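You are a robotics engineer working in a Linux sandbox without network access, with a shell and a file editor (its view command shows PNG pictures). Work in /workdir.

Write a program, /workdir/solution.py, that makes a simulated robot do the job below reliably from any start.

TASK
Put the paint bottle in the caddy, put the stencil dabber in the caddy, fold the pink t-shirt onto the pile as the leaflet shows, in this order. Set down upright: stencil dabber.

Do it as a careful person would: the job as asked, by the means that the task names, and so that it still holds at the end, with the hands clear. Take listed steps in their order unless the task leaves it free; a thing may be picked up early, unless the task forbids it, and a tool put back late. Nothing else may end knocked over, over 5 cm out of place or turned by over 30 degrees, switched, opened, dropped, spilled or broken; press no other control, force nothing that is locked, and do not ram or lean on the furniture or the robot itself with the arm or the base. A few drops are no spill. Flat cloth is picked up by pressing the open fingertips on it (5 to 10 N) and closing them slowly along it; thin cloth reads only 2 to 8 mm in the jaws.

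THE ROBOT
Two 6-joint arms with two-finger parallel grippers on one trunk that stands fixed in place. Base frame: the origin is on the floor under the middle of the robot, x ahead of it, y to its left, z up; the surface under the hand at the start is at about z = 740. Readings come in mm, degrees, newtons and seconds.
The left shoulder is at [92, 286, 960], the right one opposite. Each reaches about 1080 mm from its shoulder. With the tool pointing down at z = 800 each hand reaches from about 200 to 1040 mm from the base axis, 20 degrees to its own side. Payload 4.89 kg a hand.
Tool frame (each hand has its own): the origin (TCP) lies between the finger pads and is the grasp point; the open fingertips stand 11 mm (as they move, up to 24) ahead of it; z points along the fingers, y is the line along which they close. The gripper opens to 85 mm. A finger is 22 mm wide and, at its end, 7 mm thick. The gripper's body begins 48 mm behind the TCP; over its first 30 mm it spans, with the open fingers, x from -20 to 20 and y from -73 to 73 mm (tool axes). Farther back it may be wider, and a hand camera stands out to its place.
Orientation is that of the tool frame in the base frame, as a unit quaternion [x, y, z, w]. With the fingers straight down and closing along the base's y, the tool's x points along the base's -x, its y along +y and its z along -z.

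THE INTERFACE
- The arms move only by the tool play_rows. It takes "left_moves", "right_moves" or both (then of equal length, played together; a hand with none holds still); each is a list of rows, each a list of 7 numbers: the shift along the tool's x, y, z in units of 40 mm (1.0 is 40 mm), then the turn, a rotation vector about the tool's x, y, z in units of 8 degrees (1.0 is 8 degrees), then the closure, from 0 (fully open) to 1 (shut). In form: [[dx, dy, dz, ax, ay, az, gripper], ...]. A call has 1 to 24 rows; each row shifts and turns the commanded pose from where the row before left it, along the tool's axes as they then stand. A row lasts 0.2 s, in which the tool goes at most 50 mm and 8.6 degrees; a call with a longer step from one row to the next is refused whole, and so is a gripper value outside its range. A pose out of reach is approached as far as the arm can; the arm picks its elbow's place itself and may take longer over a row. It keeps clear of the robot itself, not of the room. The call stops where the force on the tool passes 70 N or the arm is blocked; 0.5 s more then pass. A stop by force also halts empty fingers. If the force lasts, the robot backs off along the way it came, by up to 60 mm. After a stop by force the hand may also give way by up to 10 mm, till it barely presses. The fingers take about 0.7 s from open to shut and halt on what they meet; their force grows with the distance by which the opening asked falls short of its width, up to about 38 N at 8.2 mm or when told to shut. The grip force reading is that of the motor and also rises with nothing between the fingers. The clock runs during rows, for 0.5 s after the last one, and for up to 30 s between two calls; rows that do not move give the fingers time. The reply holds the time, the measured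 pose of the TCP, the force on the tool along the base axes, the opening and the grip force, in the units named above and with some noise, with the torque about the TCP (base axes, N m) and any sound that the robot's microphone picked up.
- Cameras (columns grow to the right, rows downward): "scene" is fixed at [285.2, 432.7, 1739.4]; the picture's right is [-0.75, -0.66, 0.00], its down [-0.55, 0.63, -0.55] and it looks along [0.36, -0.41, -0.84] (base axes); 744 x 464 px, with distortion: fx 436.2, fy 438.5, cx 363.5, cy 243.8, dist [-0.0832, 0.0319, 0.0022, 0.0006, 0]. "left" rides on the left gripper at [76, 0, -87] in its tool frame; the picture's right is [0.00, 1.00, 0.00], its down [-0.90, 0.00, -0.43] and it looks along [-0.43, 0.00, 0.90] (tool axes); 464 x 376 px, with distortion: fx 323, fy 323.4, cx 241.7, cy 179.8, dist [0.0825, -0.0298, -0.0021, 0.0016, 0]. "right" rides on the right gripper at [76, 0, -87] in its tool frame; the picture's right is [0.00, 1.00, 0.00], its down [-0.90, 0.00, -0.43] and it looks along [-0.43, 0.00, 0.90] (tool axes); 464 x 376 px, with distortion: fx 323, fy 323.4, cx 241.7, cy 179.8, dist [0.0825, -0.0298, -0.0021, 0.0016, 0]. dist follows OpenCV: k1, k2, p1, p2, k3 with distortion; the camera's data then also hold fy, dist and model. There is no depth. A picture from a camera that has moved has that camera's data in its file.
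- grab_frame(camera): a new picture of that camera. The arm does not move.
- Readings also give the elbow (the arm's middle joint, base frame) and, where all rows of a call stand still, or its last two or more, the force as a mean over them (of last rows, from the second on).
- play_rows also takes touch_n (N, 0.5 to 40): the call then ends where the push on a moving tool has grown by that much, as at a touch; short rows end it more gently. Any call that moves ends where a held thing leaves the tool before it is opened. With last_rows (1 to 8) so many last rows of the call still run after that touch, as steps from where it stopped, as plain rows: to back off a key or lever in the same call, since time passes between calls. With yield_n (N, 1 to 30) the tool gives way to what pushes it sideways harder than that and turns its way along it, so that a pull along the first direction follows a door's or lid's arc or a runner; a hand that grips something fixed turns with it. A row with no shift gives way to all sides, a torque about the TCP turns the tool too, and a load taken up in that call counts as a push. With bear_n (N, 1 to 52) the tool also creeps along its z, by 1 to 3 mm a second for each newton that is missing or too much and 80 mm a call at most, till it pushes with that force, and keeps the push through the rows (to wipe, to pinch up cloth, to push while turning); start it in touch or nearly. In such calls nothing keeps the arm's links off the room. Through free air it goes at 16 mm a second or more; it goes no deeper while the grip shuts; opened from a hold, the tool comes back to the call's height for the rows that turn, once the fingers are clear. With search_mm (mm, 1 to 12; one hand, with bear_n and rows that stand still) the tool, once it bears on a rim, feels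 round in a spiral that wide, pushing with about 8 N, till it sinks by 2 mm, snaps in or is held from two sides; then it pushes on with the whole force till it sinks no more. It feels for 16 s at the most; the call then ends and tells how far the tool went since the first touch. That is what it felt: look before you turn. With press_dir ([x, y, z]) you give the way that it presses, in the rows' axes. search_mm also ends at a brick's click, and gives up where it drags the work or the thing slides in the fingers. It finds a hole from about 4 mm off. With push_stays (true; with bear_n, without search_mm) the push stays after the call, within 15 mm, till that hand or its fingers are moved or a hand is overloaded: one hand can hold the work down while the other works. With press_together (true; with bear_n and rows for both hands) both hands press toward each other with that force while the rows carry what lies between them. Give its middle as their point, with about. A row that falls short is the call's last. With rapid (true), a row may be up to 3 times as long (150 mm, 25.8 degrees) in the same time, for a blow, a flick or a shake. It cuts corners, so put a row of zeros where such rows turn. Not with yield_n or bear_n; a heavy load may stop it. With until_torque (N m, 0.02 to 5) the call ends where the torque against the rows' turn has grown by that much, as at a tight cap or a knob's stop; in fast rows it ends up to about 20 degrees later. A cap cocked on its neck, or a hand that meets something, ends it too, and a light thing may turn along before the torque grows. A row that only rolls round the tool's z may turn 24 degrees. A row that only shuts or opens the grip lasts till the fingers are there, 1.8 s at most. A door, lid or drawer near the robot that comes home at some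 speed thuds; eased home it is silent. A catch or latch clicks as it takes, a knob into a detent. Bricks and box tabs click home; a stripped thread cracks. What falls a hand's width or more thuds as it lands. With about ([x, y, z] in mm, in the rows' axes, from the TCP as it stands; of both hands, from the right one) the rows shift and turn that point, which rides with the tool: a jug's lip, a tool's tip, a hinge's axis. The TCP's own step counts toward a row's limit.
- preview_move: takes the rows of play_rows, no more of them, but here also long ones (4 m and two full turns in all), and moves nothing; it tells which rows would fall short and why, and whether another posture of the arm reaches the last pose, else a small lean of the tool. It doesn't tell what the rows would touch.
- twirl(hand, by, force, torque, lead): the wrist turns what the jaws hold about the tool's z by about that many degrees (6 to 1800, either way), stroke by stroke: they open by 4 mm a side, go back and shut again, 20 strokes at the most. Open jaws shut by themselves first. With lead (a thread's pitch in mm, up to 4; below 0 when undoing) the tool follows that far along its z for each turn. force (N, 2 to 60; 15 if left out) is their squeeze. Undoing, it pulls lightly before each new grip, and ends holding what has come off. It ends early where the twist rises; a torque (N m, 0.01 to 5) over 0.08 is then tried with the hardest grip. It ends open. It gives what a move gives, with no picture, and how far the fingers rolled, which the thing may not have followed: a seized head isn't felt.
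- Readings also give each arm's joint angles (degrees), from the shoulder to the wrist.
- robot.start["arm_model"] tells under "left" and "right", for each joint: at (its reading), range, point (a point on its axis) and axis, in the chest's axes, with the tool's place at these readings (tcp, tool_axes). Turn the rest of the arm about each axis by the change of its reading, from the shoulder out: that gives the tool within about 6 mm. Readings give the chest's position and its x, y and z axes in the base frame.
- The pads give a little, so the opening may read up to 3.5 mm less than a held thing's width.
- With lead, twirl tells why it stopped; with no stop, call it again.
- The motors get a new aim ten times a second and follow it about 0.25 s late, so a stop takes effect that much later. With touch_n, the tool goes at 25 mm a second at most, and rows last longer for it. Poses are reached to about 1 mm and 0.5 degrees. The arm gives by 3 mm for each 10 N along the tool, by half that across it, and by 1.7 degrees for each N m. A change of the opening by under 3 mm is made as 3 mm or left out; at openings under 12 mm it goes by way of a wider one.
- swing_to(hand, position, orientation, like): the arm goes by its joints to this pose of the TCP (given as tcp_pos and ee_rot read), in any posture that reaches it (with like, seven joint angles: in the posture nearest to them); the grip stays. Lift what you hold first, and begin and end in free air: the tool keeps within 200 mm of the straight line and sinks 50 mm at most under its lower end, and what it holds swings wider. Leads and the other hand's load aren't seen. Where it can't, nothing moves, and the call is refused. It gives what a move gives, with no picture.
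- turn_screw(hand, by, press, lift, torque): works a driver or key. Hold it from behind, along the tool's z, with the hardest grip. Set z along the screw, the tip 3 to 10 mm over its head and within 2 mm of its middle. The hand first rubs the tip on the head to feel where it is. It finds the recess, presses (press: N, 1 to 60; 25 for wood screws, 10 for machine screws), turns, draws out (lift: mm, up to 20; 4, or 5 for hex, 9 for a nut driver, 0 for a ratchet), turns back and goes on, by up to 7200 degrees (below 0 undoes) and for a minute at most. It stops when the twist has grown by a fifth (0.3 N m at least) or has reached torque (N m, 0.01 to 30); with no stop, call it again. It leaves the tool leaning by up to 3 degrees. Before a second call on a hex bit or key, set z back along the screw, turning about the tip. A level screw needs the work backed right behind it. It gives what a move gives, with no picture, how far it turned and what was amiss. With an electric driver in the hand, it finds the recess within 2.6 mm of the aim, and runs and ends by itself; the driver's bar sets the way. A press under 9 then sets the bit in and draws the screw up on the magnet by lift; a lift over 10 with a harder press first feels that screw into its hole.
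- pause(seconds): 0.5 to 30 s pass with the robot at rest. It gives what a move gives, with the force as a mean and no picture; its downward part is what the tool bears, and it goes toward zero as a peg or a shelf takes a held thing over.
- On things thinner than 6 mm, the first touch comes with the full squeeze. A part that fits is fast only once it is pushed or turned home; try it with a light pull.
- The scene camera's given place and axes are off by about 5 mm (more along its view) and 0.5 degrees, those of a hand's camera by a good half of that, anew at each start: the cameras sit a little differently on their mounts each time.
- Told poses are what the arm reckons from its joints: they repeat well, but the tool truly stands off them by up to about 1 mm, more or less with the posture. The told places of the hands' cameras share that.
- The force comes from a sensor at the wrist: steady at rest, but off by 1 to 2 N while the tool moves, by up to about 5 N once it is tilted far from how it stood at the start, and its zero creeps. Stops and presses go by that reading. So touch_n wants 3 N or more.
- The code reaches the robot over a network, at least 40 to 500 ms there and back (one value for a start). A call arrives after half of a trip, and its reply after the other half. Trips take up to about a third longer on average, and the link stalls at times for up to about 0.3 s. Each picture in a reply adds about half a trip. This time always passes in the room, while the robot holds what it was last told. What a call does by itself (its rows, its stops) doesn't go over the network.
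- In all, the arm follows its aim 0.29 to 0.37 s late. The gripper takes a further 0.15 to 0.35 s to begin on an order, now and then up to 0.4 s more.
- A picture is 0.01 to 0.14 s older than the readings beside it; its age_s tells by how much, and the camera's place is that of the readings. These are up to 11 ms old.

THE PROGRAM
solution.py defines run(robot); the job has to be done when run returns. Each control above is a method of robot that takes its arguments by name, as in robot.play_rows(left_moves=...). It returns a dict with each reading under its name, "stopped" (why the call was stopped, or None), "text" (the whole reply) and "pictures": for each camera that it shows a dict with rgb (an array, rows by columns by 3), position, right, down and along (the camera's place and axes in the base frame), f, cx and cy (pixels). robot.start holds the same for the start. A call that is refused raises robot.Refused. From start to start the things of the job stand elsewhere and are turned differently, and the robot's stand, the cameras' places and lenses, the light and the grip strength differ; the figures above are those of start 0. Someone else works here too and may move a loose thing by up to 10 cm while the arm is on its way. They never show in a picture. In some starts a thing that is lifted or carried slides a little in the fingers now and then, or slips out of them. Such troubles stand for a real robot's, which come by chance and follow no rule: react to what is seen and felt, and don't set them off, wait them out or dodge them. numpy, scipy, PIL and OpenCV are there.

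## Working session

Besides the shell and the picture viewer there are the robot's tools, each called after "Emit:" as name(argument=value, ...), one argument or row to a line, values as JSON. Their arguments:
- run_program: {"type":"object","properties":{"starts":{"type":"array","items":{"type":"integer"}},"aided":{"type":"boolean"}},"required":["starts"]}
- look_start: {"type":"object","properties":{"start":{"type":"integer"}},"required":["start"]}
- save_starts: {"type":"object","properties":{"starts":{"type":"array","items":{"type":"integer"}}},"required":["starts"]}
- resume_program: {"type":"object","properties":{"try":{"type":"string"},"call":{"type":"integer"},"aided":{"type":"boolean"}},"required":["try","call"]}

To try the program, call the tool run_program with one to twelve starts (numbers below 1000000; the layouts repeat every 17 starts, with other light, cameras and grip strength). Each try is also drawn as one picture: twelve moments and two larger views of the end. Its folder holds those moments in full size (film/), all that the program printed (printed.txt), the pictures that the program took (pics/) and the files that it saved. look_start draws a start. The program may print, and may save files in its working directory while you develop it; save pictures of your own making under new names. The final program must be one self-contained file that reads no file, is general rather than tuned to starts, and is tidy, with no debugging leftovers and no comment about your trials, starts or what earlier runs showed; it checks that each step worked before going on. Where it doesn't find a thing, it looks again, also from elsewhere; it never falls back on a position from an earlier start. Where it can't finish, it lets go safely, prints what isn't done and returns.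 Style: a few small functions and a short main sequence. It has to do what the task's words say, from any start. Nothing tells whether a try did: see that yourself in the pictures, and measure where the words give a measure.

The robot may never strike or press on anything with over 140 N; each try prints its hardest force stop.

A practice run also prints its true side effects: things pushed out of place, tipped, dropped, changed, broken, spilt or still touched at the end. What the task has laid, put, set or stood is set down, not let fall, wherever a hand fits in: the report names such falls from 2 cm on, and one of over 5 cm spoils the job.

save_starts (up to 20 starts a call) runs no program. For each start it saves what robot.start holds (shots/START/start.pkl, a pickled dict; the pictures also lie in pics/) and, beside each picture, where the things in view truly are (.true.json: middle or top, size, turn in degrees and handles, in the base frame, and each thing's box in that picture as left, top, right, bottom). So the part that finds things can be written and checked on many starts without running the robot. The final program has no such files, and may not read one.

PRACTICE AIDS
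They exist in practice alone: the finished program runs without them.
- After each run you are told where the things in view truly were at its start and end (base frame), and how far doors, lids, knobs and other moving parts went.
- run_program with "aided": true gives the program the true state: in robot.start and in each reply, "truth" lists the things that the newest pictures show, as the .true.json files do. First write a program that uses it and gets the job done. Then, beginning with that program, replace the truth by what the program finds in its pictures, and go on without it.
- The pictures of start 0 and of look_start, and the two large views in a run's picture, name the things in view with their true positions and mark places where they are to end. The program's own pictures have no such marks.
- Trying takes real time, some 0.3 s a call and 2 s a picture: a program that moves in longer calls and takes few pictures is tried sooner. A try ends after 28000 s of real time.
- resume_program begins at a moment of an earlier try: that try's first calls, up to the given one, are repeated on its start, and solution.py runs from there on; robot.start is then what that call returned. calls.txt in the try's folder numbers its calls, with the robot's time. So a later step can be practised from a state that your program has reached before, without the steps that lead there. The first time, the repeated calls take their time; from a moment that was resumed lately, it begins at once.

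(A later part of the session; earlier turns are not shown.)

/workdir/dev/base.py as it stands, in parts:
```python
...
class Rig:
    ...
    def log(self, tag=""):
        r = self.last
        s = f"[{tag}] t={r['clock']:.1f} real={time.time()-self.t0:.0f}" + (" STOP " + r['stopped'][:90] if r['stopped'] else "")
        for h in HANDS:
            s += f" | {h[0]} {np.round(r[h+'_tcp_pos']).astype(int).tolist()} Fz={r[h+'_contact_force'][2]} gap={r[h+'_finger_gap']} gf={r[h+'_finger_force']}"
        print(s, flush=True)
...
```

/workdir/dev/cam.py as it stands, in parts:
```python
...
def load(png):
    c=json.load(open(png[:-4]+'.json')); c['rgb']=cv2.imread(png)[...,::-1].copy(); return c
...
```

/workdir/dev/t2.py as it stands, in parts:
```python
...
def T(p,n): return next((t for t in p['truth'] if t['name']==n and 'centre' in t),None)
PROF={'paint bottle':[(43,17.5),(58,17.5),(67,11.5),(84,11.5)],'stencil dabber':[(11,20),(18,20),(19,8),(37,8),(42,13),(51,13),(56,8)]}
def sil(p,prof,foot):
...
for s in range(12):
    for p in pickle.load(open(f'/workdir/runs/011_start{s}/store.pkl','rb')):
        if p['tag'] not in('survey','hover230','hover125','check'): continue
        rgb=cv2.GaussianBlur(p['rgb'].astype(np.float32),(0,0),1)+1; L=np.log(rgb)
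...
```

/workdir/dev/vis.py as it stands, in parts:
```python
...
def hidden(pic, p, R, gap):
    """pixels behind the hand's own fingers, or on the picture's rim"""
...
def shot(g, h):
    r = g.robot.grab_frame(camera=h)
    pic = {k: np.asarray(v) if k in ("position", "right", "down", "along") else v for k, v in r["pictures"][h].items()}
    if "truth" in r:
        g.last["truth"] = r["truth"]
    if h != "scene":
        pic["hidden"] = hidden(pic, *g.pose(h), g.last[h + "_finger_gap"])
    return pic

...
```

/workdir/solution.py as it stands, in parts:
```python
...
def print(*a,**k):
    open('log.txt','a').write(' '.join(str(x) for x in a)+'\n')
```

View /tmp/m.png

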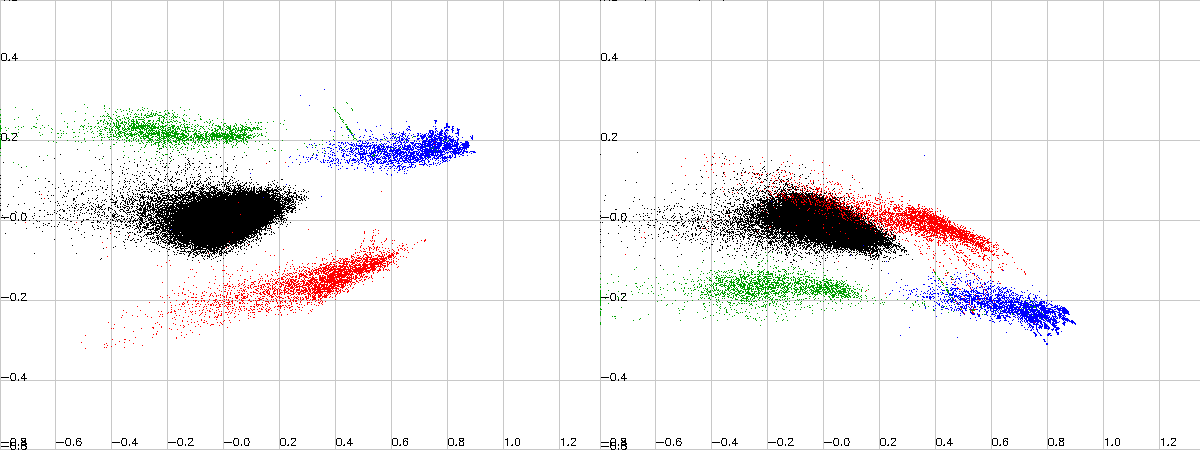

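```bash
cd /workdir/dev
cat > p1_core.py <<'EOF'
"""Puts the paint bottle and the stencil dabber in the caddy, then folds the pink t-shirt onto the pile.

Lengths are in mm and angles in degrees. All things are found with the two hand cameras.
"""
from collections import namedtuple

import cv2
import numpy as np
from scipy.interpolate import PchipInterpolator
from scipy.optimize import least_squares, minimize
from scipy.spatial.transform import Rotation

TABLE = 740.0
UP = np.array([0.0, 0.0, 1.0])
HANDS = ("left", "right")
SHOULDER = {"left": np.array([60.0, 420.0, 960.0]), "right": np.array([60.0, -420.0, 960.0])}
TIP = 24.0  # how far the shut fingertips stand ahead of the TCP
SHUT, OPEN = 0.0, 85.0


class Trouble(Exception):
    """A step that could not be done."""


# ---------------------------------------------------------------- geometry

def turn(axis, angle):
    return Rotation.from_rotvec(np.radians(angle) * np.asarray(axis, float)).as_matrix()


def heading(vector):
    return np.degrees(np.arctan2(vector[1], vector[0]))


class Frame:
    """A place on the table: u runs along its heading, v to the left, z up from the table top."""

    def __init__(self, origin, yaw=0.0):
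        self.origin, self.yaw = np.array([origin[0], origin[1], TABLE]), yaw
        self.axes = turn(UP, yaw)

    def __call__(self, u=0.0, v=0.0, z=0.0):
        return self.origin + self.axes @ [u, v, z]

    def local(self, points):
        return ((points - self.origin) @ self.axes)[..., :2]


def tool(yaw=0.0, lean=0.0):
    """Fingers down, closing across the heading yaw, with their tips leaning along it."""
    return turn(UP, yaw) @ turn([0, 1, 0], 180 - lean)


def edge_tool(frame, pitch, splay, roll):
    """Fingers above and below a cloth's near edge, pointing along u and down by pitch."""
    return frame.axes @ turn([0, 1, 0], pitch) @ turn(UP, splay) @ turn([1, 0, 0], roll - 90) @ tool(0, 90)


def on_tips(place, axes, gap=None):
    """The waypoint that brings the middle of the shut fingertips to a place."""
    return place - TIP * axes[:, 2], axes, gap


def in_reach(hand, position, axes):
    """Whether the arm takes this pose with its elbow still bent."""
    wrist = position - 242 * axes[:, 2] - SHOULDER[hand]
    aside = np.degrees(np.arcsin(min(1, 127 / np.hypot(*wrist[:2]))))
    normal = turn(UP, heading(wrist) + (aside if hand == "left" else -aside))[:, 1]
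    link = np.cross(axes[:, 2], normal)
    span = wrist - 100 * link / np.linalg.norm(link)
    return np.linalg.norm(span - normal * (span @ normal)) < 803


def curve(points, count):
    """Samples of a smooth path through points, slower at both ends."""
    points = np.array(points, float)
    length = np.r_[0, np.cumsum(np.linalg.norm(np.diff(points[:, :2], axis=0), axis=1))]
    t = np.arange(1, count + 1) / count
    return PchipInterpolator(length, points)((t - 0.11 * np.sin(2 * np.pi * t)) * length[-1])


# ---------------------------------------------------------------- motion

class Rig:
    """Moves the hands through waypoints (position, axes, gap), where None keeps what was before."""

    def __init__(self, robot):
        self.robot, self.reply = robot, robot.start
        self.aim = {hand: (*self.pose(hand), OPEN) for hand in HANDS}
        self.trim = {hand: np.zeros(6) for hand in HANDS}  # how each camera sits off its told mount

    def pose(self, hand):
        return np.array(self.reply[hand + "_tcp_pos"]), Rotation.from_quat(self.reply[hand + "_ee_rot"]).as_matrix()

    def gap(self, hand):
        return self.reply[hand + "_finger_gap"]

    def push(self, hand):
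        return self.reply[hand + "_contact_force"][2]

    def rows(self, ways, step, swing):
        """The rows that take the hands along their ways together, and where each hand ends."""
        at, rows = {hand: self.aim[hand] for hand in ways}, {hand: [] for hand in ways}
        for goals in zip(*ways.values()):
            goals = {hand: [old if new is None else new for old, new in zip(at[hand], (*goal, None, None))]
                     for hand, goal in zip(ways, goals)}
            spins = {hand: Rotation.from_matrix(at[hand][1].T @ goals[hand][1]).as_rotvec() for hand in ways}
            count = int(max(max(np.linalg.norm(goals[hand][0] - at[hand][0]) / step,
                                np.degrees(np.linalg.norm(spins[hand])) / swing) for hand in ways)) + 1
            for hand in ways:
                (start, axes, gap), (end, _, last_gap) = at[hand], goals[hand]
                for k in range(count):
                    now = axes @ Rotation.from_rotvec(spins[hand] * k / count).as_matrix()
                    rows[hand].append([*(now.T @ (end - start) / count / 40), *(np.degrees(spins[hand]) / count / 8),
                                       1 - np.clip(gap + (last_gap - gap) * (k + 1) / count, SHUT, OPEN) / OPEN])
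            at = goals
        return {hand + "_moves": np.array(rows[hand]).tolist() for hand in ways}, at

    def reaches(self, **ways):
        """Whether the hands could go these ways without meeting the robot; nothing moves."""
        return "every row is in reach" in self.robot.preview_move(**self.rows(ways, 1e4, 360)[0])["text"]

    def move(self, step=48.0, touch=None, **ways):
        """Plays the ways at up to step mm a row. Tells whether all hands got to their ends."""
        rows, ends = self.rows(ways, step, 8.4)
        count = len(next(iter(rows.values())))
        for part in np.array_split(np.arange(count), -(-count // 24)):
            played = {name: moves[part[0]:part[-1] + 1] for name, moves in rows.items()}
            self.reply = self.robot.play_rows(**played, **({"touch_n": touch} if touch else {}))
            if self.reply["stopped"] or "short" in self.reply["text"]:
                break
        arrived = not self.reply["stopped"] and all(np.linalg.norm(self.pose(hand)[0] - ends[hand][0]) < 8 for hand in ways)
        for hand in ways:
            pressing = arrived and self.push(hand) > 3
            self.aim[hand] = (*(ends[hand][:2] if pressing else self.pose(hand)), OPEN * (1 - played[hand + "_moves"][-1][6]))
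        return arrived

    def must(self, what, step=48.0, **ways):
        if not self.move(step, **ways):
            raise Trouble(f"the hands stopped short of {what}")

    def grip(self, **gaps):
        self.move(**{hand: [(None, None, gap)] for hand, gap in gaps.items()})

    def rise(self, height, *hands):
        """Lifts the hands straight up until they are at least this high over the table."""
        low = [hand for hand in hands if self.pose(hand)[0][2] < TABLE + height - 5]
        if low:
            self.move(**{hand: [(np.r_[self.pose(hand)[0][:2], TABLE + height],)] for hand in low})

    def park(self, hand):
        self.rise(190, hand)
        self.move(**{hand: [(np.array([420.0, 380.0 if hand == "left" else -440.0, 1060.0]), tool(), OPEN)]})

EOF
cat > p2_see.py <<'EOF'

# ---------------------------------------------------------------- seeing

class View:
    """A new picture of a hand camera, with a mask for each colour and one for the hand's own fingers."""

    def __init__(self, rig, hand):
        picture = rig.robot.grab_frame(camera=hand)["pictures"][hand]
        self.told = np.array(picture["position"]), np.array([picture["right"], picture["down"], picture["along"]]).T
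        self.lens = np.array([[picture["f"], 0, picture["cx"]], [0, picture["fy"], picture["cy"]], [0, 0, 1]])
        self.distortion, self.size = np.array(picture["dist"], float), picture["rgb"].shape[:2]
        self.mount(np.zeros(6))
        position, axes = rig.pose(hand)
        self.hidden = self.silhouette([position + part @ axes.T for part in finger_shapes(rig.gap(hand))])
        self.hidden[:3] = self.hidden[-3:] = self.hidden[:, :3] = self.hidden[:, -3:] = True
        self.masks = {name: mask & ~self.hidden for name, mask in colour_masks(picture["rgb"]).items()}
        self.mount(rig.trim[hand])

    def mount(self, trim):
        eye, axes = self.told
        self.eye, self.axes = eye + axes @ trim[:3], axes @ Rotation.from_rotvec(np.radians(trim[3:])).as_matrix()

    def pixels(self, points):
        seen = (points - self.eye) @ self.axes
        rays = np.clip(seen / np.maximum(seen[:, 2:], 1), -1.5, 1.5)
        rays[:, 2] = 1
        return cv2.projectPoints(rays, np.zeros(3), np.zeros(3), self.lens, self.distortion)[0][:, 0]

    def points(self, pixels, height):
        """Where these pixels lie, if they are so high over the table."""
        flat = cv2.undistortPoints(np.array(pixels, float).reshape(-1, 1, 2), self.lens, self.distortion)[:, 0]
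        rays = np.c_[flat, np.ones(len(flat))] @ self.axes.T
        return self.eye + rays * (TABLE + height - self.eye[2]) / np.minimum(rays[:, 2:], -1e-3)

    def silhouette(self, parts):
        mask = np.zeros(self.size, np.uint8)
        for part in parts:
            cv2.fillConvexPoly(mask, cv2.convexHull((self.pixels(part) * 8).astype(np.int32)), 1, shift=3)
        return mask > 0

    def blobs(self, colour, least):
        """The patches of a colour with at least so many pixels, largest first."""
        _, labels, stats, _ = cv2.connectedComponentsWithStats(morph(self.masks[colour], cv2.MORPH_OPEN, 3).astype(np.uint8))
        return [labels == k for k in 1 + np.argsort(-stats[1:, 4]) if stats[k, 4] >= least]

    def rim(self, colour):
        """The pixels along the free outline of the largest patch of a colour."""
        for blob in self.blobs(colour, 1500)[:1]:
            line = np.vstack(cv2.findContours(blob.astype(np.uint8), cv2.RETR_EXTERNAL, cv2.CHAIN_APPROX_NONE)[0])[:, 0]
            return line[~morph(self.hidden, cv2.MORPH_DILATE, 7)[line[:, 1], line[:, 0]]]
        return np.zeros((0, 2))


def morph(mask, operation, size):
    return cv2.morphologyEx(mask.astype(np.uint8), operation, np.ones((size, size), np.uint8)) > 0


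def finger_shapes(gap):
    inner, tip = gap / 2, 26 - 12 * (gap / OPEN) ** 2.5
    pad = [(x, y, z) for x in (-14, 14) for y, z in ((inner - 3, tip), (inner + 11, tip), (inner + 24, tip - 30), (inner - 3, -45))]
    link = [(x, y, z) for x in (-20, 20) for y, z in ((inner + 30, tip - 45), (75, -55), (inner, -55))]
    return [np.array(pad + link) * [1, side, 1] for side in (1, -1)]


def colour_masks(rgb):
    """Sorts the pixels by their logarithmic tint; the two small things are told by how they differ from the table."""
    r, g, b = np.moveaxis(np.log(cv2.GaussianBlur(rgb.astype(np.float32), (0, 0), 0.8) + 1), -1, 0)
    red, blue = r - g, b - g
    wood = (red - blue > 0.25) & (red > 0.1) & (blue < -0.06)
    pink = (red + blue > 0.26) & (blue > -0.06) & (red > 0.17) & (r > 4.25)
    lighter, redder, bluer = (x - np.median(x[wood] if wood.any() else x) for x in (g, red, blue))
    white = (lighter > 0.3) & (redder < -0.12) & (redder > -0.42) & (bluer > 0.09) & (redder + bluer < 0.1)
    label = (lighter < -0.25) & (red > -0.42) & (blue - red > 0.3) & (blue > 0.15)
    return {"wood": wood, "pink": pink,
            "floor": (np.abs(red - blue) < 0.25) & (red + blue < 0.26) & (red > -0.08),
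            "green": (red < -0.08) & (blue < 0.1 * red - 0.02),
            "caddy": (blue - red > 0.3) & (blue > 0.1) & ~label,
            "paint bottle": morph(white | label, cv2.MORPH_CLOSE, 5),
            "stencil dabber": (bluer < 0.2 * lighter - 0.115) & (redder > -0.15) & (lighter > -0.6)}


def look(rig, hand, target, height, yaw=0.0, tilt=0.0):
    """A view of a place from so high over the table; the camera tilts further where the arm is too short."""
    for tilt in np.arange(tilt, 50, 4):
        axes = tool(yaw, tilt - 25.5)
        eye = Frame(target, yaw)(-height * np.tan(np.radians(tilt)), 0, height)
        position = eye - axes @ [76, 0, -87]
        if in_reach(hand, position, axes):
            break
    rig.rise(190, hand)
    rig.move(**{hand: [(position, axes), (), ()]})
    return View(rig, hand)


def outline(views, colour, height):
    rims = [(view, view.rim(colour)) for view in views]
    return np.vstack([np.zeros((0, 3))] + [view.points(rim, height) for view, rim in rims if len(rim)])


def distances(points, polygon):
    sides = np.roll(polygon, -1, axis=0) - polygon
    offsets = points[:, None] - polygon
    along = np.clip((offsets * sides).sum(-1) / (sides * sides).sum(-1), 0, 1)
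    return np.linalg.norm(offsets - along[..., None] * sides, axis=-1).min(1)


def fit_outline(points, polygon, guess, scales=(30, 8, 2)):
    """The frame that lays the polygon on the points, and the share of them that it explains."""
    pose = [*guess.origin[:2], guess.yaw]
    for scale in scales:
        pose = least_squares(lambda p: distances(Frame(p, p[2]).local(points[::2]), polygon), pose,
                             loss="cauchy", f_scale=scale, x_scale=[1, 1, 0.2]).x
    frame = Frame(pose, pose[2])
    return frame, np.mean(distances(frame.local(points), polygon) < 5)


def bounding_box(points, yaw):
    """The smallest rectangle round the points: its middle, headed near yaw, its length and its width."""
    frame = Frame(points.mean(0), yaw)
    middle, (length, width), angle = cv2.minAreaRect(frame.local(points).astype(np.float32))
    quarters = round(angle / 90)
    length, width = (width, length) if quarters % 2 else (length, width)
    return Frame(frame(*middle), yaw + angle - 90 * quarters), length, width

EOF
cat > p3_stow.py <<'EOF'

# ---------------------------------------------------------------- the bottle and the dabber

Thing = namedtuple("Thing", "name profile grip_height grip_width")  # profile: (height, radius) of what its colour covers
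Sighting = namedtuple("Sighting", "frame upright score")
BOTTLE = Thing("paint bottle", [(0, 17.5), (58, 17.5), (67, 11.5), (84, 11.5)], 52, 35)
DABBER = Thing("stencil dabber", [(11, 20), (18, 20), (19, 8), (37, 8), (42, 13), (51, 13), (56, 8)], 46, 25.5)
CADDY = Thing("caddy", None, None, None)
CADDY_INSIDE, CADDY_FLOOR, CADDY_RIM = np.array([65.0, 40.0]), 4.0, 35.0
SEARCH = [(600, 160), (820, 160), (600, -60), (600, 380), (820, 380), (820, -60), (440, 160)]


def shapes(thing, upright):
    """Convex parts in the thing's own frame; a lying one points along u, with its foot at the origin."""
    if thing is CADDY:
        return [np.array([(i * u, j * v, z) for i in (1, -1) for j in (1, -1)
                          for u, v in ((70, 38), (68, 43), (63, 45)) for z in (0, CADDY_RIM)], float)]
    around = np.radians(np.arange(0, 360, 24))
    rings = [np.c_[r * np.cos(around), r * np.sin(around), np.full(len(around), z)] for z, r in thing.profile]
    if not upright:
        rings = [ring[:, [2, 1, 0]] + thing.profile[0][1] * UP for ring in rings]
    return [np.vstack(pair) for pair in zip(rings, rings[1:])]


def match(view, blob, parts, frame, unseen):
    """How well a shape at this frame covers a patch, from 0 to 1."""
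    model = view.silhouette([frame.origin + part @ frame.axes.T for part in parts]) & ~unseen
    return np.count_nonzero(model & blob) / max(np.count_nonzero(model | blob), 1)


def sight(view, thing):
    """Where the view shows the thing, standing or lying, or None."""
    blobs, unseen, found = view.blobs(thing.name, 150)[:5], view.hidden, []
    if thing is CADDY:
        unseen = unseen | morph(view.masks[BOTTLE.name] | view.masks[DABBER.name], cv2.MORPH_OPEN, 5)
    for blob in blobs:
        pixel = np.argwhere(blob).mean(0)[::-1]
        for upright, yaws in [(True, range(0, 180, 20))] if thing is CADDY else [(True, [0]), (False, range(0, 360, 20))]:
            parts = shapes(thing, upright)
            middle = np.vstack(parts).mean(0)
            centre = view.points(pixel, middle[2])[0]
            placed = lambda p: Frame(Frame(centre + [p[0], p[1], 0], p[2])(-middle[0]), p[2])
            misfit = lambda p: -match(view, blob, parts, placed(p), unseen)
            first = min(([0.0, 0.0, yaw] for yaw in yaws), key=misfit)
            if misfit(first) < -0.35:
                best = minimize(misfit, first, method="Nelder-Mead", options={
                    "initial_simplex": first + np.vstack([np.zeros(3), np.diag([8, 8, 10])]), "xatol": 0.4, "fatol": 0.01})
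                found.append(Sighting(placed(best.x), upright, -best.fun - (0 if upright else 0.06)))
    best = max(found, key=lambda seen: seen.score, default=None)
    return best if best and best.score > 0.62 else None


def find(rig, thing, last=None):
    """Looks where the thing was last seen, then all over the table, and confirms it from straight above."""
    for place in ([last.origin] if last else []) + SEARCH:
        seen = sight(look(rig, "left", place, 400, tilt=6), thing)
        seen = seen and sight(look(rig, "left", seen.frame.origin, 300), thing)
        if seen:
            return seen
    raise Trouble(f"the {thing.name} was not found")


def lean_for(places, height):
    """The least lean with which the left hand reaches all these frames."""
    return next((lean for lean in range(0, 40, 3)
                 if all(in_reach("left", place(0, 0, height), tool(place.yaw, lean)) for place in places)), 40)


def outward(point):
    return Frame(point, heading(point - SHOULDER["left"]))


def pick(rig, thing, place, lean):
    """Takes a standing thing from above, looking again on the way down. Tells whether it is held."""
    axes = tool(place.yaw, lean)
    rig.rise(190, "left")
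    for height in (200, 125):
        rig.must(f"the {thing.name}", left=[(place(0, 0, height), axes, OPEN), (), ()])
        seen = sight(View(rig, "left"), thing)
        if not seen or not seen.upright or np.linalg.norm(seen.frame.origin - place.origin) > 15:
            return False
        place = seen.frame
    narrowed = [(place(0, 0, 115), None, thing.grip_width + 24), (), (place(0, 0, thing.grip_height),)]
    if rig.move(5, touch=7, left=narrowed):
        rig.grip(left=SHUT)
    return holds(rig, thing)


def holds(rig, thing):
    return rig.aim["left"][2] < 1 and rig.gap("left") > 14


def set_down(rig, place, axes, height):
    """Lowers what the left hand holds till it stands, lets go and lifts clear."""
    rig.move(20, left=[(place(0, 0, height + 22), axes)])
    rig.move(4, touch=4, left=[(place(0, 0, height - 12),)])
    rig.grip(left=rig.gap("left") + 14)
    rig.rise(150, "left")


def carry(rig, thing, caddy, spot, lean):
    """Takes the held thing low over the table to a spot in the caddy and sets it down there."""
    height = thing.grip_height + 68
    rig.move(20, left=[(np.r_[rig.pose("left")[0][:2], TABLE + height],)])
    for _ in range(3):
        place = outward(caddy(spot))
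        if not holds(rig, thing) or not rig.move(24, left=[(place(0, 0, height), tool(place.yaw, lean)), (), ()]):
            return
        view = View(rig, "left")
        held = view.silhouette([part + rig.pose("left")[0] - thing.grip_height * UP for part in shapes(thing, True)])
        unseen = view.hidden | morph(held | view.masks[BOTTLE.name], cv2.MORPH_DILATE, 25)
        if match(view, view.masks["caddy"] & ~unseen, shapes(CADDY, True), caddy, unseen) > 0.8:
            return set_down(rig, place, tool(place.yaw, lean), thing.grip_height + CADDY_FLOOR)
        caddy = facing(find(rig, CADDY, caddy).frame, caddy.yaw)
    raise Trouble("the caddy would not stay in place")


def facing(frame, yaw):
    """The frame, turned half round if that brings its heading nearer to yaw."""
    return Frame(frame.origin, yaw + (frame.yaw - yaw + 90) % 180 - 90)


def stow(rig, thing, other, known):
    """Stands the thing in the caddy, in the end that leaves most room for the other one."""
    for _ in range(6):
        for each in (CADDY, other, thing):
            seen = find(rig, each, known.get(each.name))
            known[each.name] = seen.frame
        caddy, neighbour = known[CADDY.name], known[other.name].origin
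        inside = caddy.local(seen.frame.origin)
        if seen.upright and np.all(np.abs(inside) < CADDY_INSIDE - 12) and (thing is DABBER or abs(inside[0]) > 15):
            return
        if not seen.upright:
            raise Trouble(f"the {thing.name} has fallen over")
        spot = -31 * np.sign(caddy.local(neighbour)[0] or 1)
        wall = caddy(*np.clip(inside, -CADDY_INSIDE, CADDY_INSIDE))
        nearest = min((neighbour, wall) if np.any(np.abs(inside) > CADDY_INSIDE) else (neighbour,),
                      key=lambda point: np.linalg.norm(point - seen.frame.origin)) - seen.frame.origin
        place = outward(seen.frame.origin)
        if np.linalg.norm(nearest) < 110:
            place = facing(Frame(place.origin, heading(nearest)), place.yaw)
        lean = lean_for([place, outward(caddy(spot))], 130)
        if pick(rig, thing, place, lean):
            carry(rig, thing, caddy, spot, lean)
            known[thing.name] = Frame(rig.pose("left")[0])
        rig.grip(left=max(rig.aim["left"][2], 50))
    raise Trouble(f"the {thing.name} would not stand in the caddy")

EOF
cat > t3.py <<'EOF'
import pickle,sys,time
for f in ('p1_core.py','p2_see.py','p3_stow.py'): exec(open(f).read())
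class Fake:
    def __init__(s,p): s.p=p; s.robot=s; s.trim={'left':np.zeros(6),'right':np.zeros(6)}
    def grab_frame(s,camera): return {'pictures':{camera:s.p}}
    def pose(s,h): return s.p['pose']
    def gap(s,h): return s.p['gap']
def T(p,n): return next((t for t in p['truth'] if t['name']==n and 'centre' in t),None)
if __name__=='__main__':
  print(np.round(edge_tool(Frame((0,0)),0,0,0),2))
  from multiprocessing import Pool
  def one(s):
    out=[]
    for i,p in enumerate(pickle.load(open(f'/workdir/runs/011_start{s}/store.pkl','rb'))):
        if p['tag'] not in('survey','hover230','hover125','check'): continue
        v=View(Fake(p),'left')
        for th in (BOTTLE,DABBER,CADDY):
            t=T(p,th.name); t0=time.time(); r=sight(v,th); dt=time.time()-t0
            vis=0
            if t:
                F=Frame(t['centre'],t['yaw']+90); m=v.silhouette([F.origin+q@F.axes.T for q in shapes(th,True)])
                vis=(m&~v.hidden).sum()/max(m.sum(),1); px=v.pixels(np.array([t['centre']]))[0]
                if not(15<px[0]<450 and 15<px[1]<360): vis=0
            err=np.linalg.norm(r.frame.origin[:2]-t['centre'][:2]) if r and t else (999 if r else None)
            out.append((th.name,s,i,p['tag'],round(vis,2),r and r.upright,r and round(r.score,2),err and round(err,1),dt))
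    return out
  R=sum(Pool(6).map(one,range(12)),[])
  for n in('paint bottle','stencil dabber','caddy'):
    G=[r for r in R if r[0]==n]; good=[r for r in G if r[4]>.9 and r[7] is not None]
    print(n,len(good),'score',np.percentile([r[6] for r in good],[0,10,50]),'err',np.percentile([r[7] for r in good],[50,90,100]),'time',np.round(np.percentile([r[8] for r in G],[50,100]),2))
    for r in G:
        if (r[4]>.9 and (r[7] is None or r[7]>8 or not r[5])) or (r[7] or 0)>40: print('   ',r[1:8])
EOF
python3 t3.py
```

```text
[[ 0.  0.  1.]
 [-1.  0.  0.]
 [-0. -1.  0.]]
paint bottle 73 score [0.72 0.79 0.89] err [  3.     6.42 424.3 ] time [0.09 0.24]
    (0, 1, 'survey', 0, False, np.float64(0.88), np.float64(519.6))
    (0, 10, 'hover230', np.float64(1.0), True, np.float64(0.92), np.float64(12.4))
    (0, 11, 'hover125', 0, False, np.float64(0.74), np.float64(76.4))
    (1, 1, 'survey', 0, False, np.float64(0.82), np.float64(632.0))
    (1, 10, 'hover230', 0, False, np.float64(0.82), np.float64(76.9))
    (3, 10, 'hover230', np.float64(0.96), True, np.float64(0.84), np.float64(30.9))
    (4, 0, 'survey', np.float64(0.37), False, np.float64(0.66), np.float64(76.7))
    (4, 10, 'hover230', 0, False, np.float64(0.8), np.float64(59.0))
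    (6, 11, 'hover125', np.float64(0.96), True, np.float64(0.93), np.float64(9.6))
    (7, 11, 'hover125', 0, False, np.float64(0.73), np.float64(70.9))
    (8, 0, 'survey', np.float64(1.0), True, np.float64(0.72), np.float64(9.7))
    (9, 2, 'hover230', np.float64(1.0), False, np.float64(0.93), np.float64(424.3))
    (9, 11, 'hover125', 0, False, np.float64(0.75), np.float64(65.6))
    (10, 10, 'hover230', np.float64(1.0), True, np.float64(0.84), np.float64(15.8))
stencil dabber 67 score [0.71  0.852 0.95 ] err [2.4  4.46 7.9 ] time [0.13 0.25]
    (0, 3, 'hover125', 0, False, np.float64(0.7), np.float64(40.5))
    (11, 0, 'survey', np.float64(1.0), None, None, None)
    (11, 2, 'hover230', np.float64(1.0), None, None, None)
caddy 67 score [0.85 0.88 0.94] err [ 3.9   9.34 32.  ] time [0.02 0.06]
    (0, 0, 'survey', np.float64(1.0), True, np.float64(0.96), np.float64(10.1))
    (0, 11, 'hover125', np.float64(0.97), True, np.float64(0.96), np.float64(9.7))
    (1, 0, 'survey', np.float64(0.97), True, np.float64(0.95), np.float64(8.6))
    (1, 10, 'hover230', np.float64(0.96), True, np.float64(0.95), np.float64(9.7))
    (3, 2, 'hover230', np.float64(0.97), True, np.float64(0.95), np.float64(9.4))
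    (4, 9, 'check', np.float64(0.92), True, np.float64(0.96), np.float64(21.8))
    (6, 3, 'hover125', np.float64(0.26), True, np.float64(0.94), np.float64(44.1))
    (7, 2, 'hover230', np.float64(0.98), True, np.float64(0.9), np.float64(9.3))
    (7, 11, 'hover125', np.float64(0.97), True, np.float64(0.96), np.float64(9.0))
    (8, 0, 'survey', 0, True, np.float64(0.96), 999)
    (9, 2, 'hover230', np.float64(0.97), True, np.float64(0.94), np.float64(32.0))
    (10, 0, 'survey', np.float64(0.97), True, np.float64(0.96), np.float64(11.1))
```

```bash
cd /workdir/dev; cat > t4.py <<'EOF'
import sys
exec(open('t3.py').read().split("if __name__")[0])
ims=[]
for s,i in eval(sys.argv[1]):
    p=pickle.load(open(f'/workdir/runs/011_start{s}/store.pkl','rb'))[i]; v=View(Fake(p),'left')
    m=p['rgb']//3
    for n,c in(('paint bottle',(255,255,255)),('stencil dabber',(255,200,0)),('caddy',(0,80,255))): m[v.masks[n]]=c
    im=p['rgb'].copy()
    for th in(BOTTLE,DABBER,CADDY):
        t=T(p,th.name)
        if t:
            F=Frame(t['centre'],t['yaw']+90); q=v.silhouette([F.origin+q@F.axes.T for q in shapes(th,True)])
            e=q&~morph(q,cv2.MORPH_ERODE,3); im[e]=(0,255,0)
    ims.append(np.vstack([im,m]))
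cv2.imwrite('/tmp/m.png',np.hstack(ims)[...,::-1])
EOF
python3 t4.py "[(11,2),(0,0),(3,10),(8,0)]"
```

```text
(no output)
```

View /tmp/m.png

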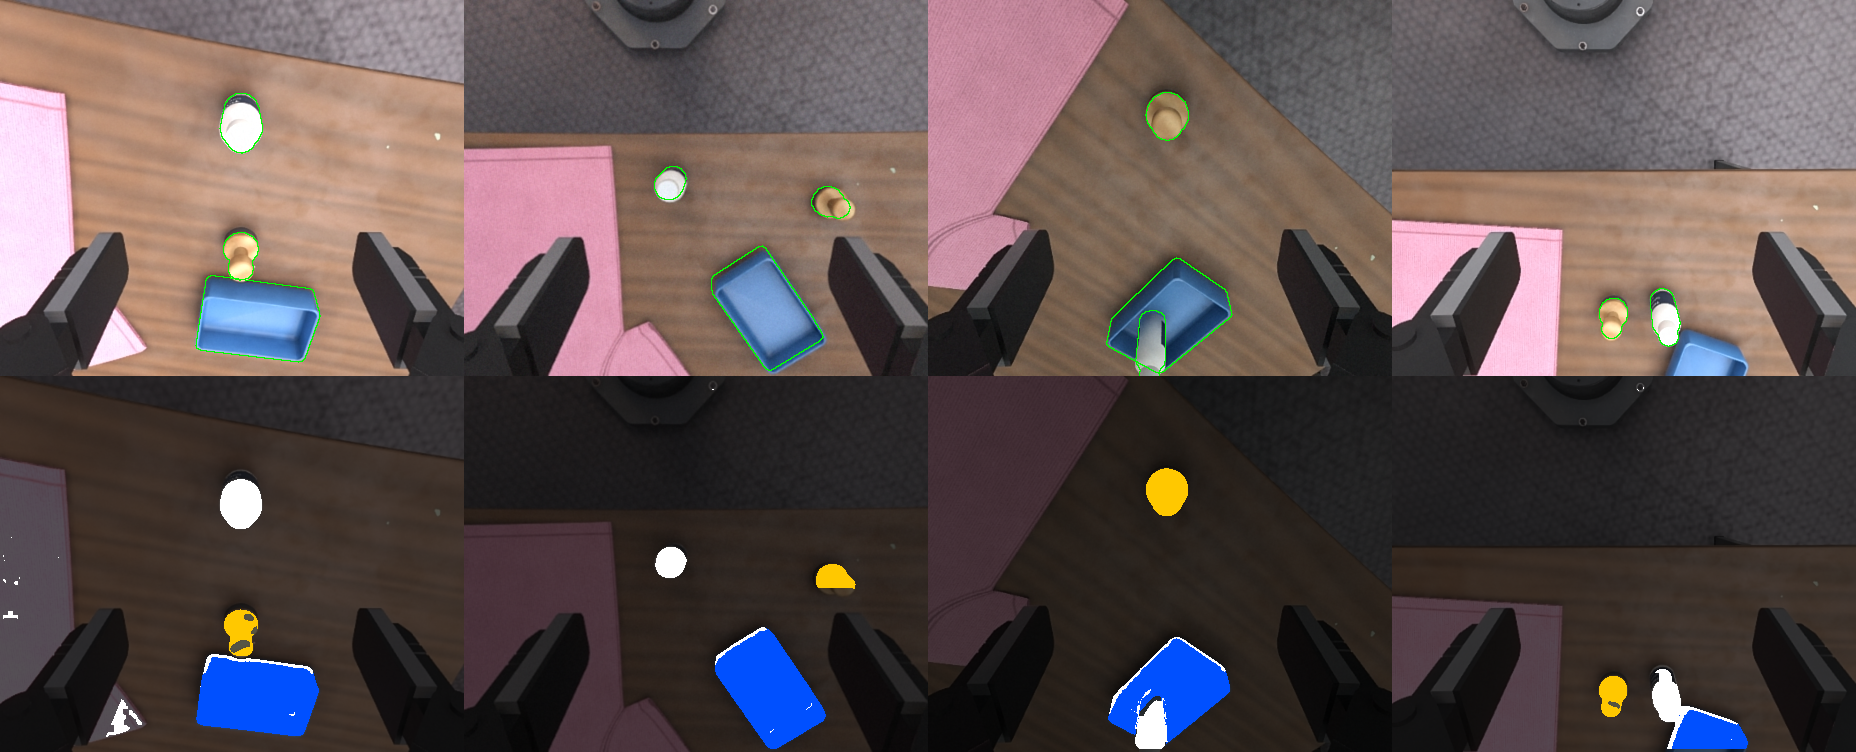

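```bash
cd /workdir/dev; python3 - <<'EOF'
s=open('p2_see.py').read()
a=s.index("    white = (lighter"); b=s.index("def look(")
s=s[:a]+'''    caddy = (blue - red > 0.3) & (blue > 0.1) & (red < -0.18)
    return {"wood": wood, "pink": pink, "caddy": caddy,
            "floor": (np.abs(red - blue) < 0.25) & (red + blue < 0.26) & (red > -0.08),
            "green": (red < -0.08) & (blue < 0.1 * red - 0.02),
            "dark": (lighter < -0.15) & (bluer > 0.12) & (red > -0.42),
            "paint bottle": (lighter > 0.25) & (redder < -0.12) & (redder > -0.42) & (bluer > 0.09) & (redder + bluer < 0.05),
            "stencil dabber": morph((bluer < 0.2 * lighter - 0.115) & (redder > -0.3) & (lighter > -0.6), cv2.MORPH_CLOSE, 7)}


'''+s[b:]
open('p2_see.py','w').write(s)
s=open('p3_stow.py').read()
a=s.index("def match("); b=s.index("def find(")
s=s[:a]+'''def match(view, blob, parts, frame, free):
    """How well a shape at this frame covers a patch, from 0 to 1. The free pixels may fill the shape too."""
    model = view.silhouette([frame.origin + part @ frame.axes.T for part in parts])
    return np.count_nonzero(model & (blob | free)) / max(np.count_nonzero(model | blob), 1)


def sight(view, thing):
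    """Where the view shows the whole thing, standing or lying, or None."""
    if thing is CADDY:
        free, stances = view.masks[BOTTLE.name] | view.masks[DABBER.name] | view.masks["dark"], [(True, range(0, 180, 20))]
    else:
        free, stances = morph(view.masks["dark"], cv2.MORPH_CLOSE, 7), [(True, [0]), (False, range(0, 360, 20))]
    border, found = morph(view.hidden, cv2.MORPH_DILATE, 3), []
    for blob in view.blobs(thing.name, 150)[:5]:
        for upright, yaws in stances if np.count_nonzero(blob & border) < 5 else ():
            parts = shapes(thing, upright)
            middle = np.vstack(parts[-2:] if thing is BOTTLE else parts).mean(0)
            centre = view.points(np.argwhere(blob).mean(0)[::-1], middle[2])[0]

            def placed(pose):
                return Frame(Frame(centre[:2] + pose[:2], pose[2])(-middle[0]), pose[2])

            def misfit(pose):
                return -match(view, blob, parts, placed(pose), free)

            first = min((np.array([0.0, 0.0, yaw]) for yaw in yaws), key=misfit)
            if misfit(first) < -0.35:
                best = minimize(misfit, first, method="Nelder-Mead", options={
                    "initial_simplex": first + np.vstack([np.zeros(3), np.diag([8, 8, 10])]), "xatol": 0.4, "fatol": 0.01})
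                found.append(Sighting(placed(best.x), upright, -best.fun - (0 if upright else 0.06)))
    best = max(found, key=lambda seen: seen.score, default=None)
    return best if best and best.score > 0.66 else None


'''+s[b:]
s=s.replace("[(11, 20), (18, 20)","[(0, 20), (18, 20)").replace("  # profile: (height, radius) of what its colour covers","  # the profile lists (height, radius)")
s=s.replace('''        held = view.silhouette([part + rig.pose("left")[0] - thing.grip_height * UP for part in shapes(thing, True)])
        unseen = view.hidden | morph(held | view.masks[BOTTLE.name], cv2.MORPH_DILATE, 25)
        if match(view, view.masks["caddy"] & ~unseen, shapes(CADDY, True), caddy, unseen) > 0.8:
''','''        held = view.silhouette([part + rig.pose("left")[0] - thing.grip_height * UP for part in shapes(thing, True)])
        clear = ~morph(view.hidden | held | view.masks[BOTTLE.name], cv2.MORPH_DILATE, 25)
        expected, blue = view.silhouette([caddy.origin + shapes(CADDY, True)[0] @ caddy.axes.T]), view.masks["caddy"]
        if np.count_nonzero(clear & expected & blue) > 0.8 * np.count_nonzero(clear & (expected | blue)):
''')
open('p3_stow.py','w').write(s)
EOF
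sed -i 's/vis=(m&~v.hidden).sum()\/max(m.sum(),1);/vis=float(not (m\&morph(v.hidden,cv2.MORPH_DILATE,9)).any());/; s/r\[1:8\])/[float(x) if isinstance(x,np.floating) else x for x in r[1:8]])/' t3.py; python3 t3.py
```

```text
[[ 0.  0.  1.]
 [-1.  0.  0.]
 [-0. -1.  0.]]
paint bottle 68 score [0.85 0.89 0.94] err [ 2.55  4.63 12.7 ] time [0.07 0.15]
    [0, 10, 'hover230', 1.0, True, 0.95, 12.7]
stencil dabber 67 score [0.83  0.866 0.9  ] err [3.3  5.34 9.6 ] time [0.13 0.25]
    [0, 2, 'hover230', 1.0, True, 0.88, 9.1]
    [11, 2, 'hover230', 1.0, True, 0.87, 9.6]
caddy 32 score [0.84 0.93 0.96] err [2.65 4.48 6.7 ] time [0.01 0.05]
```

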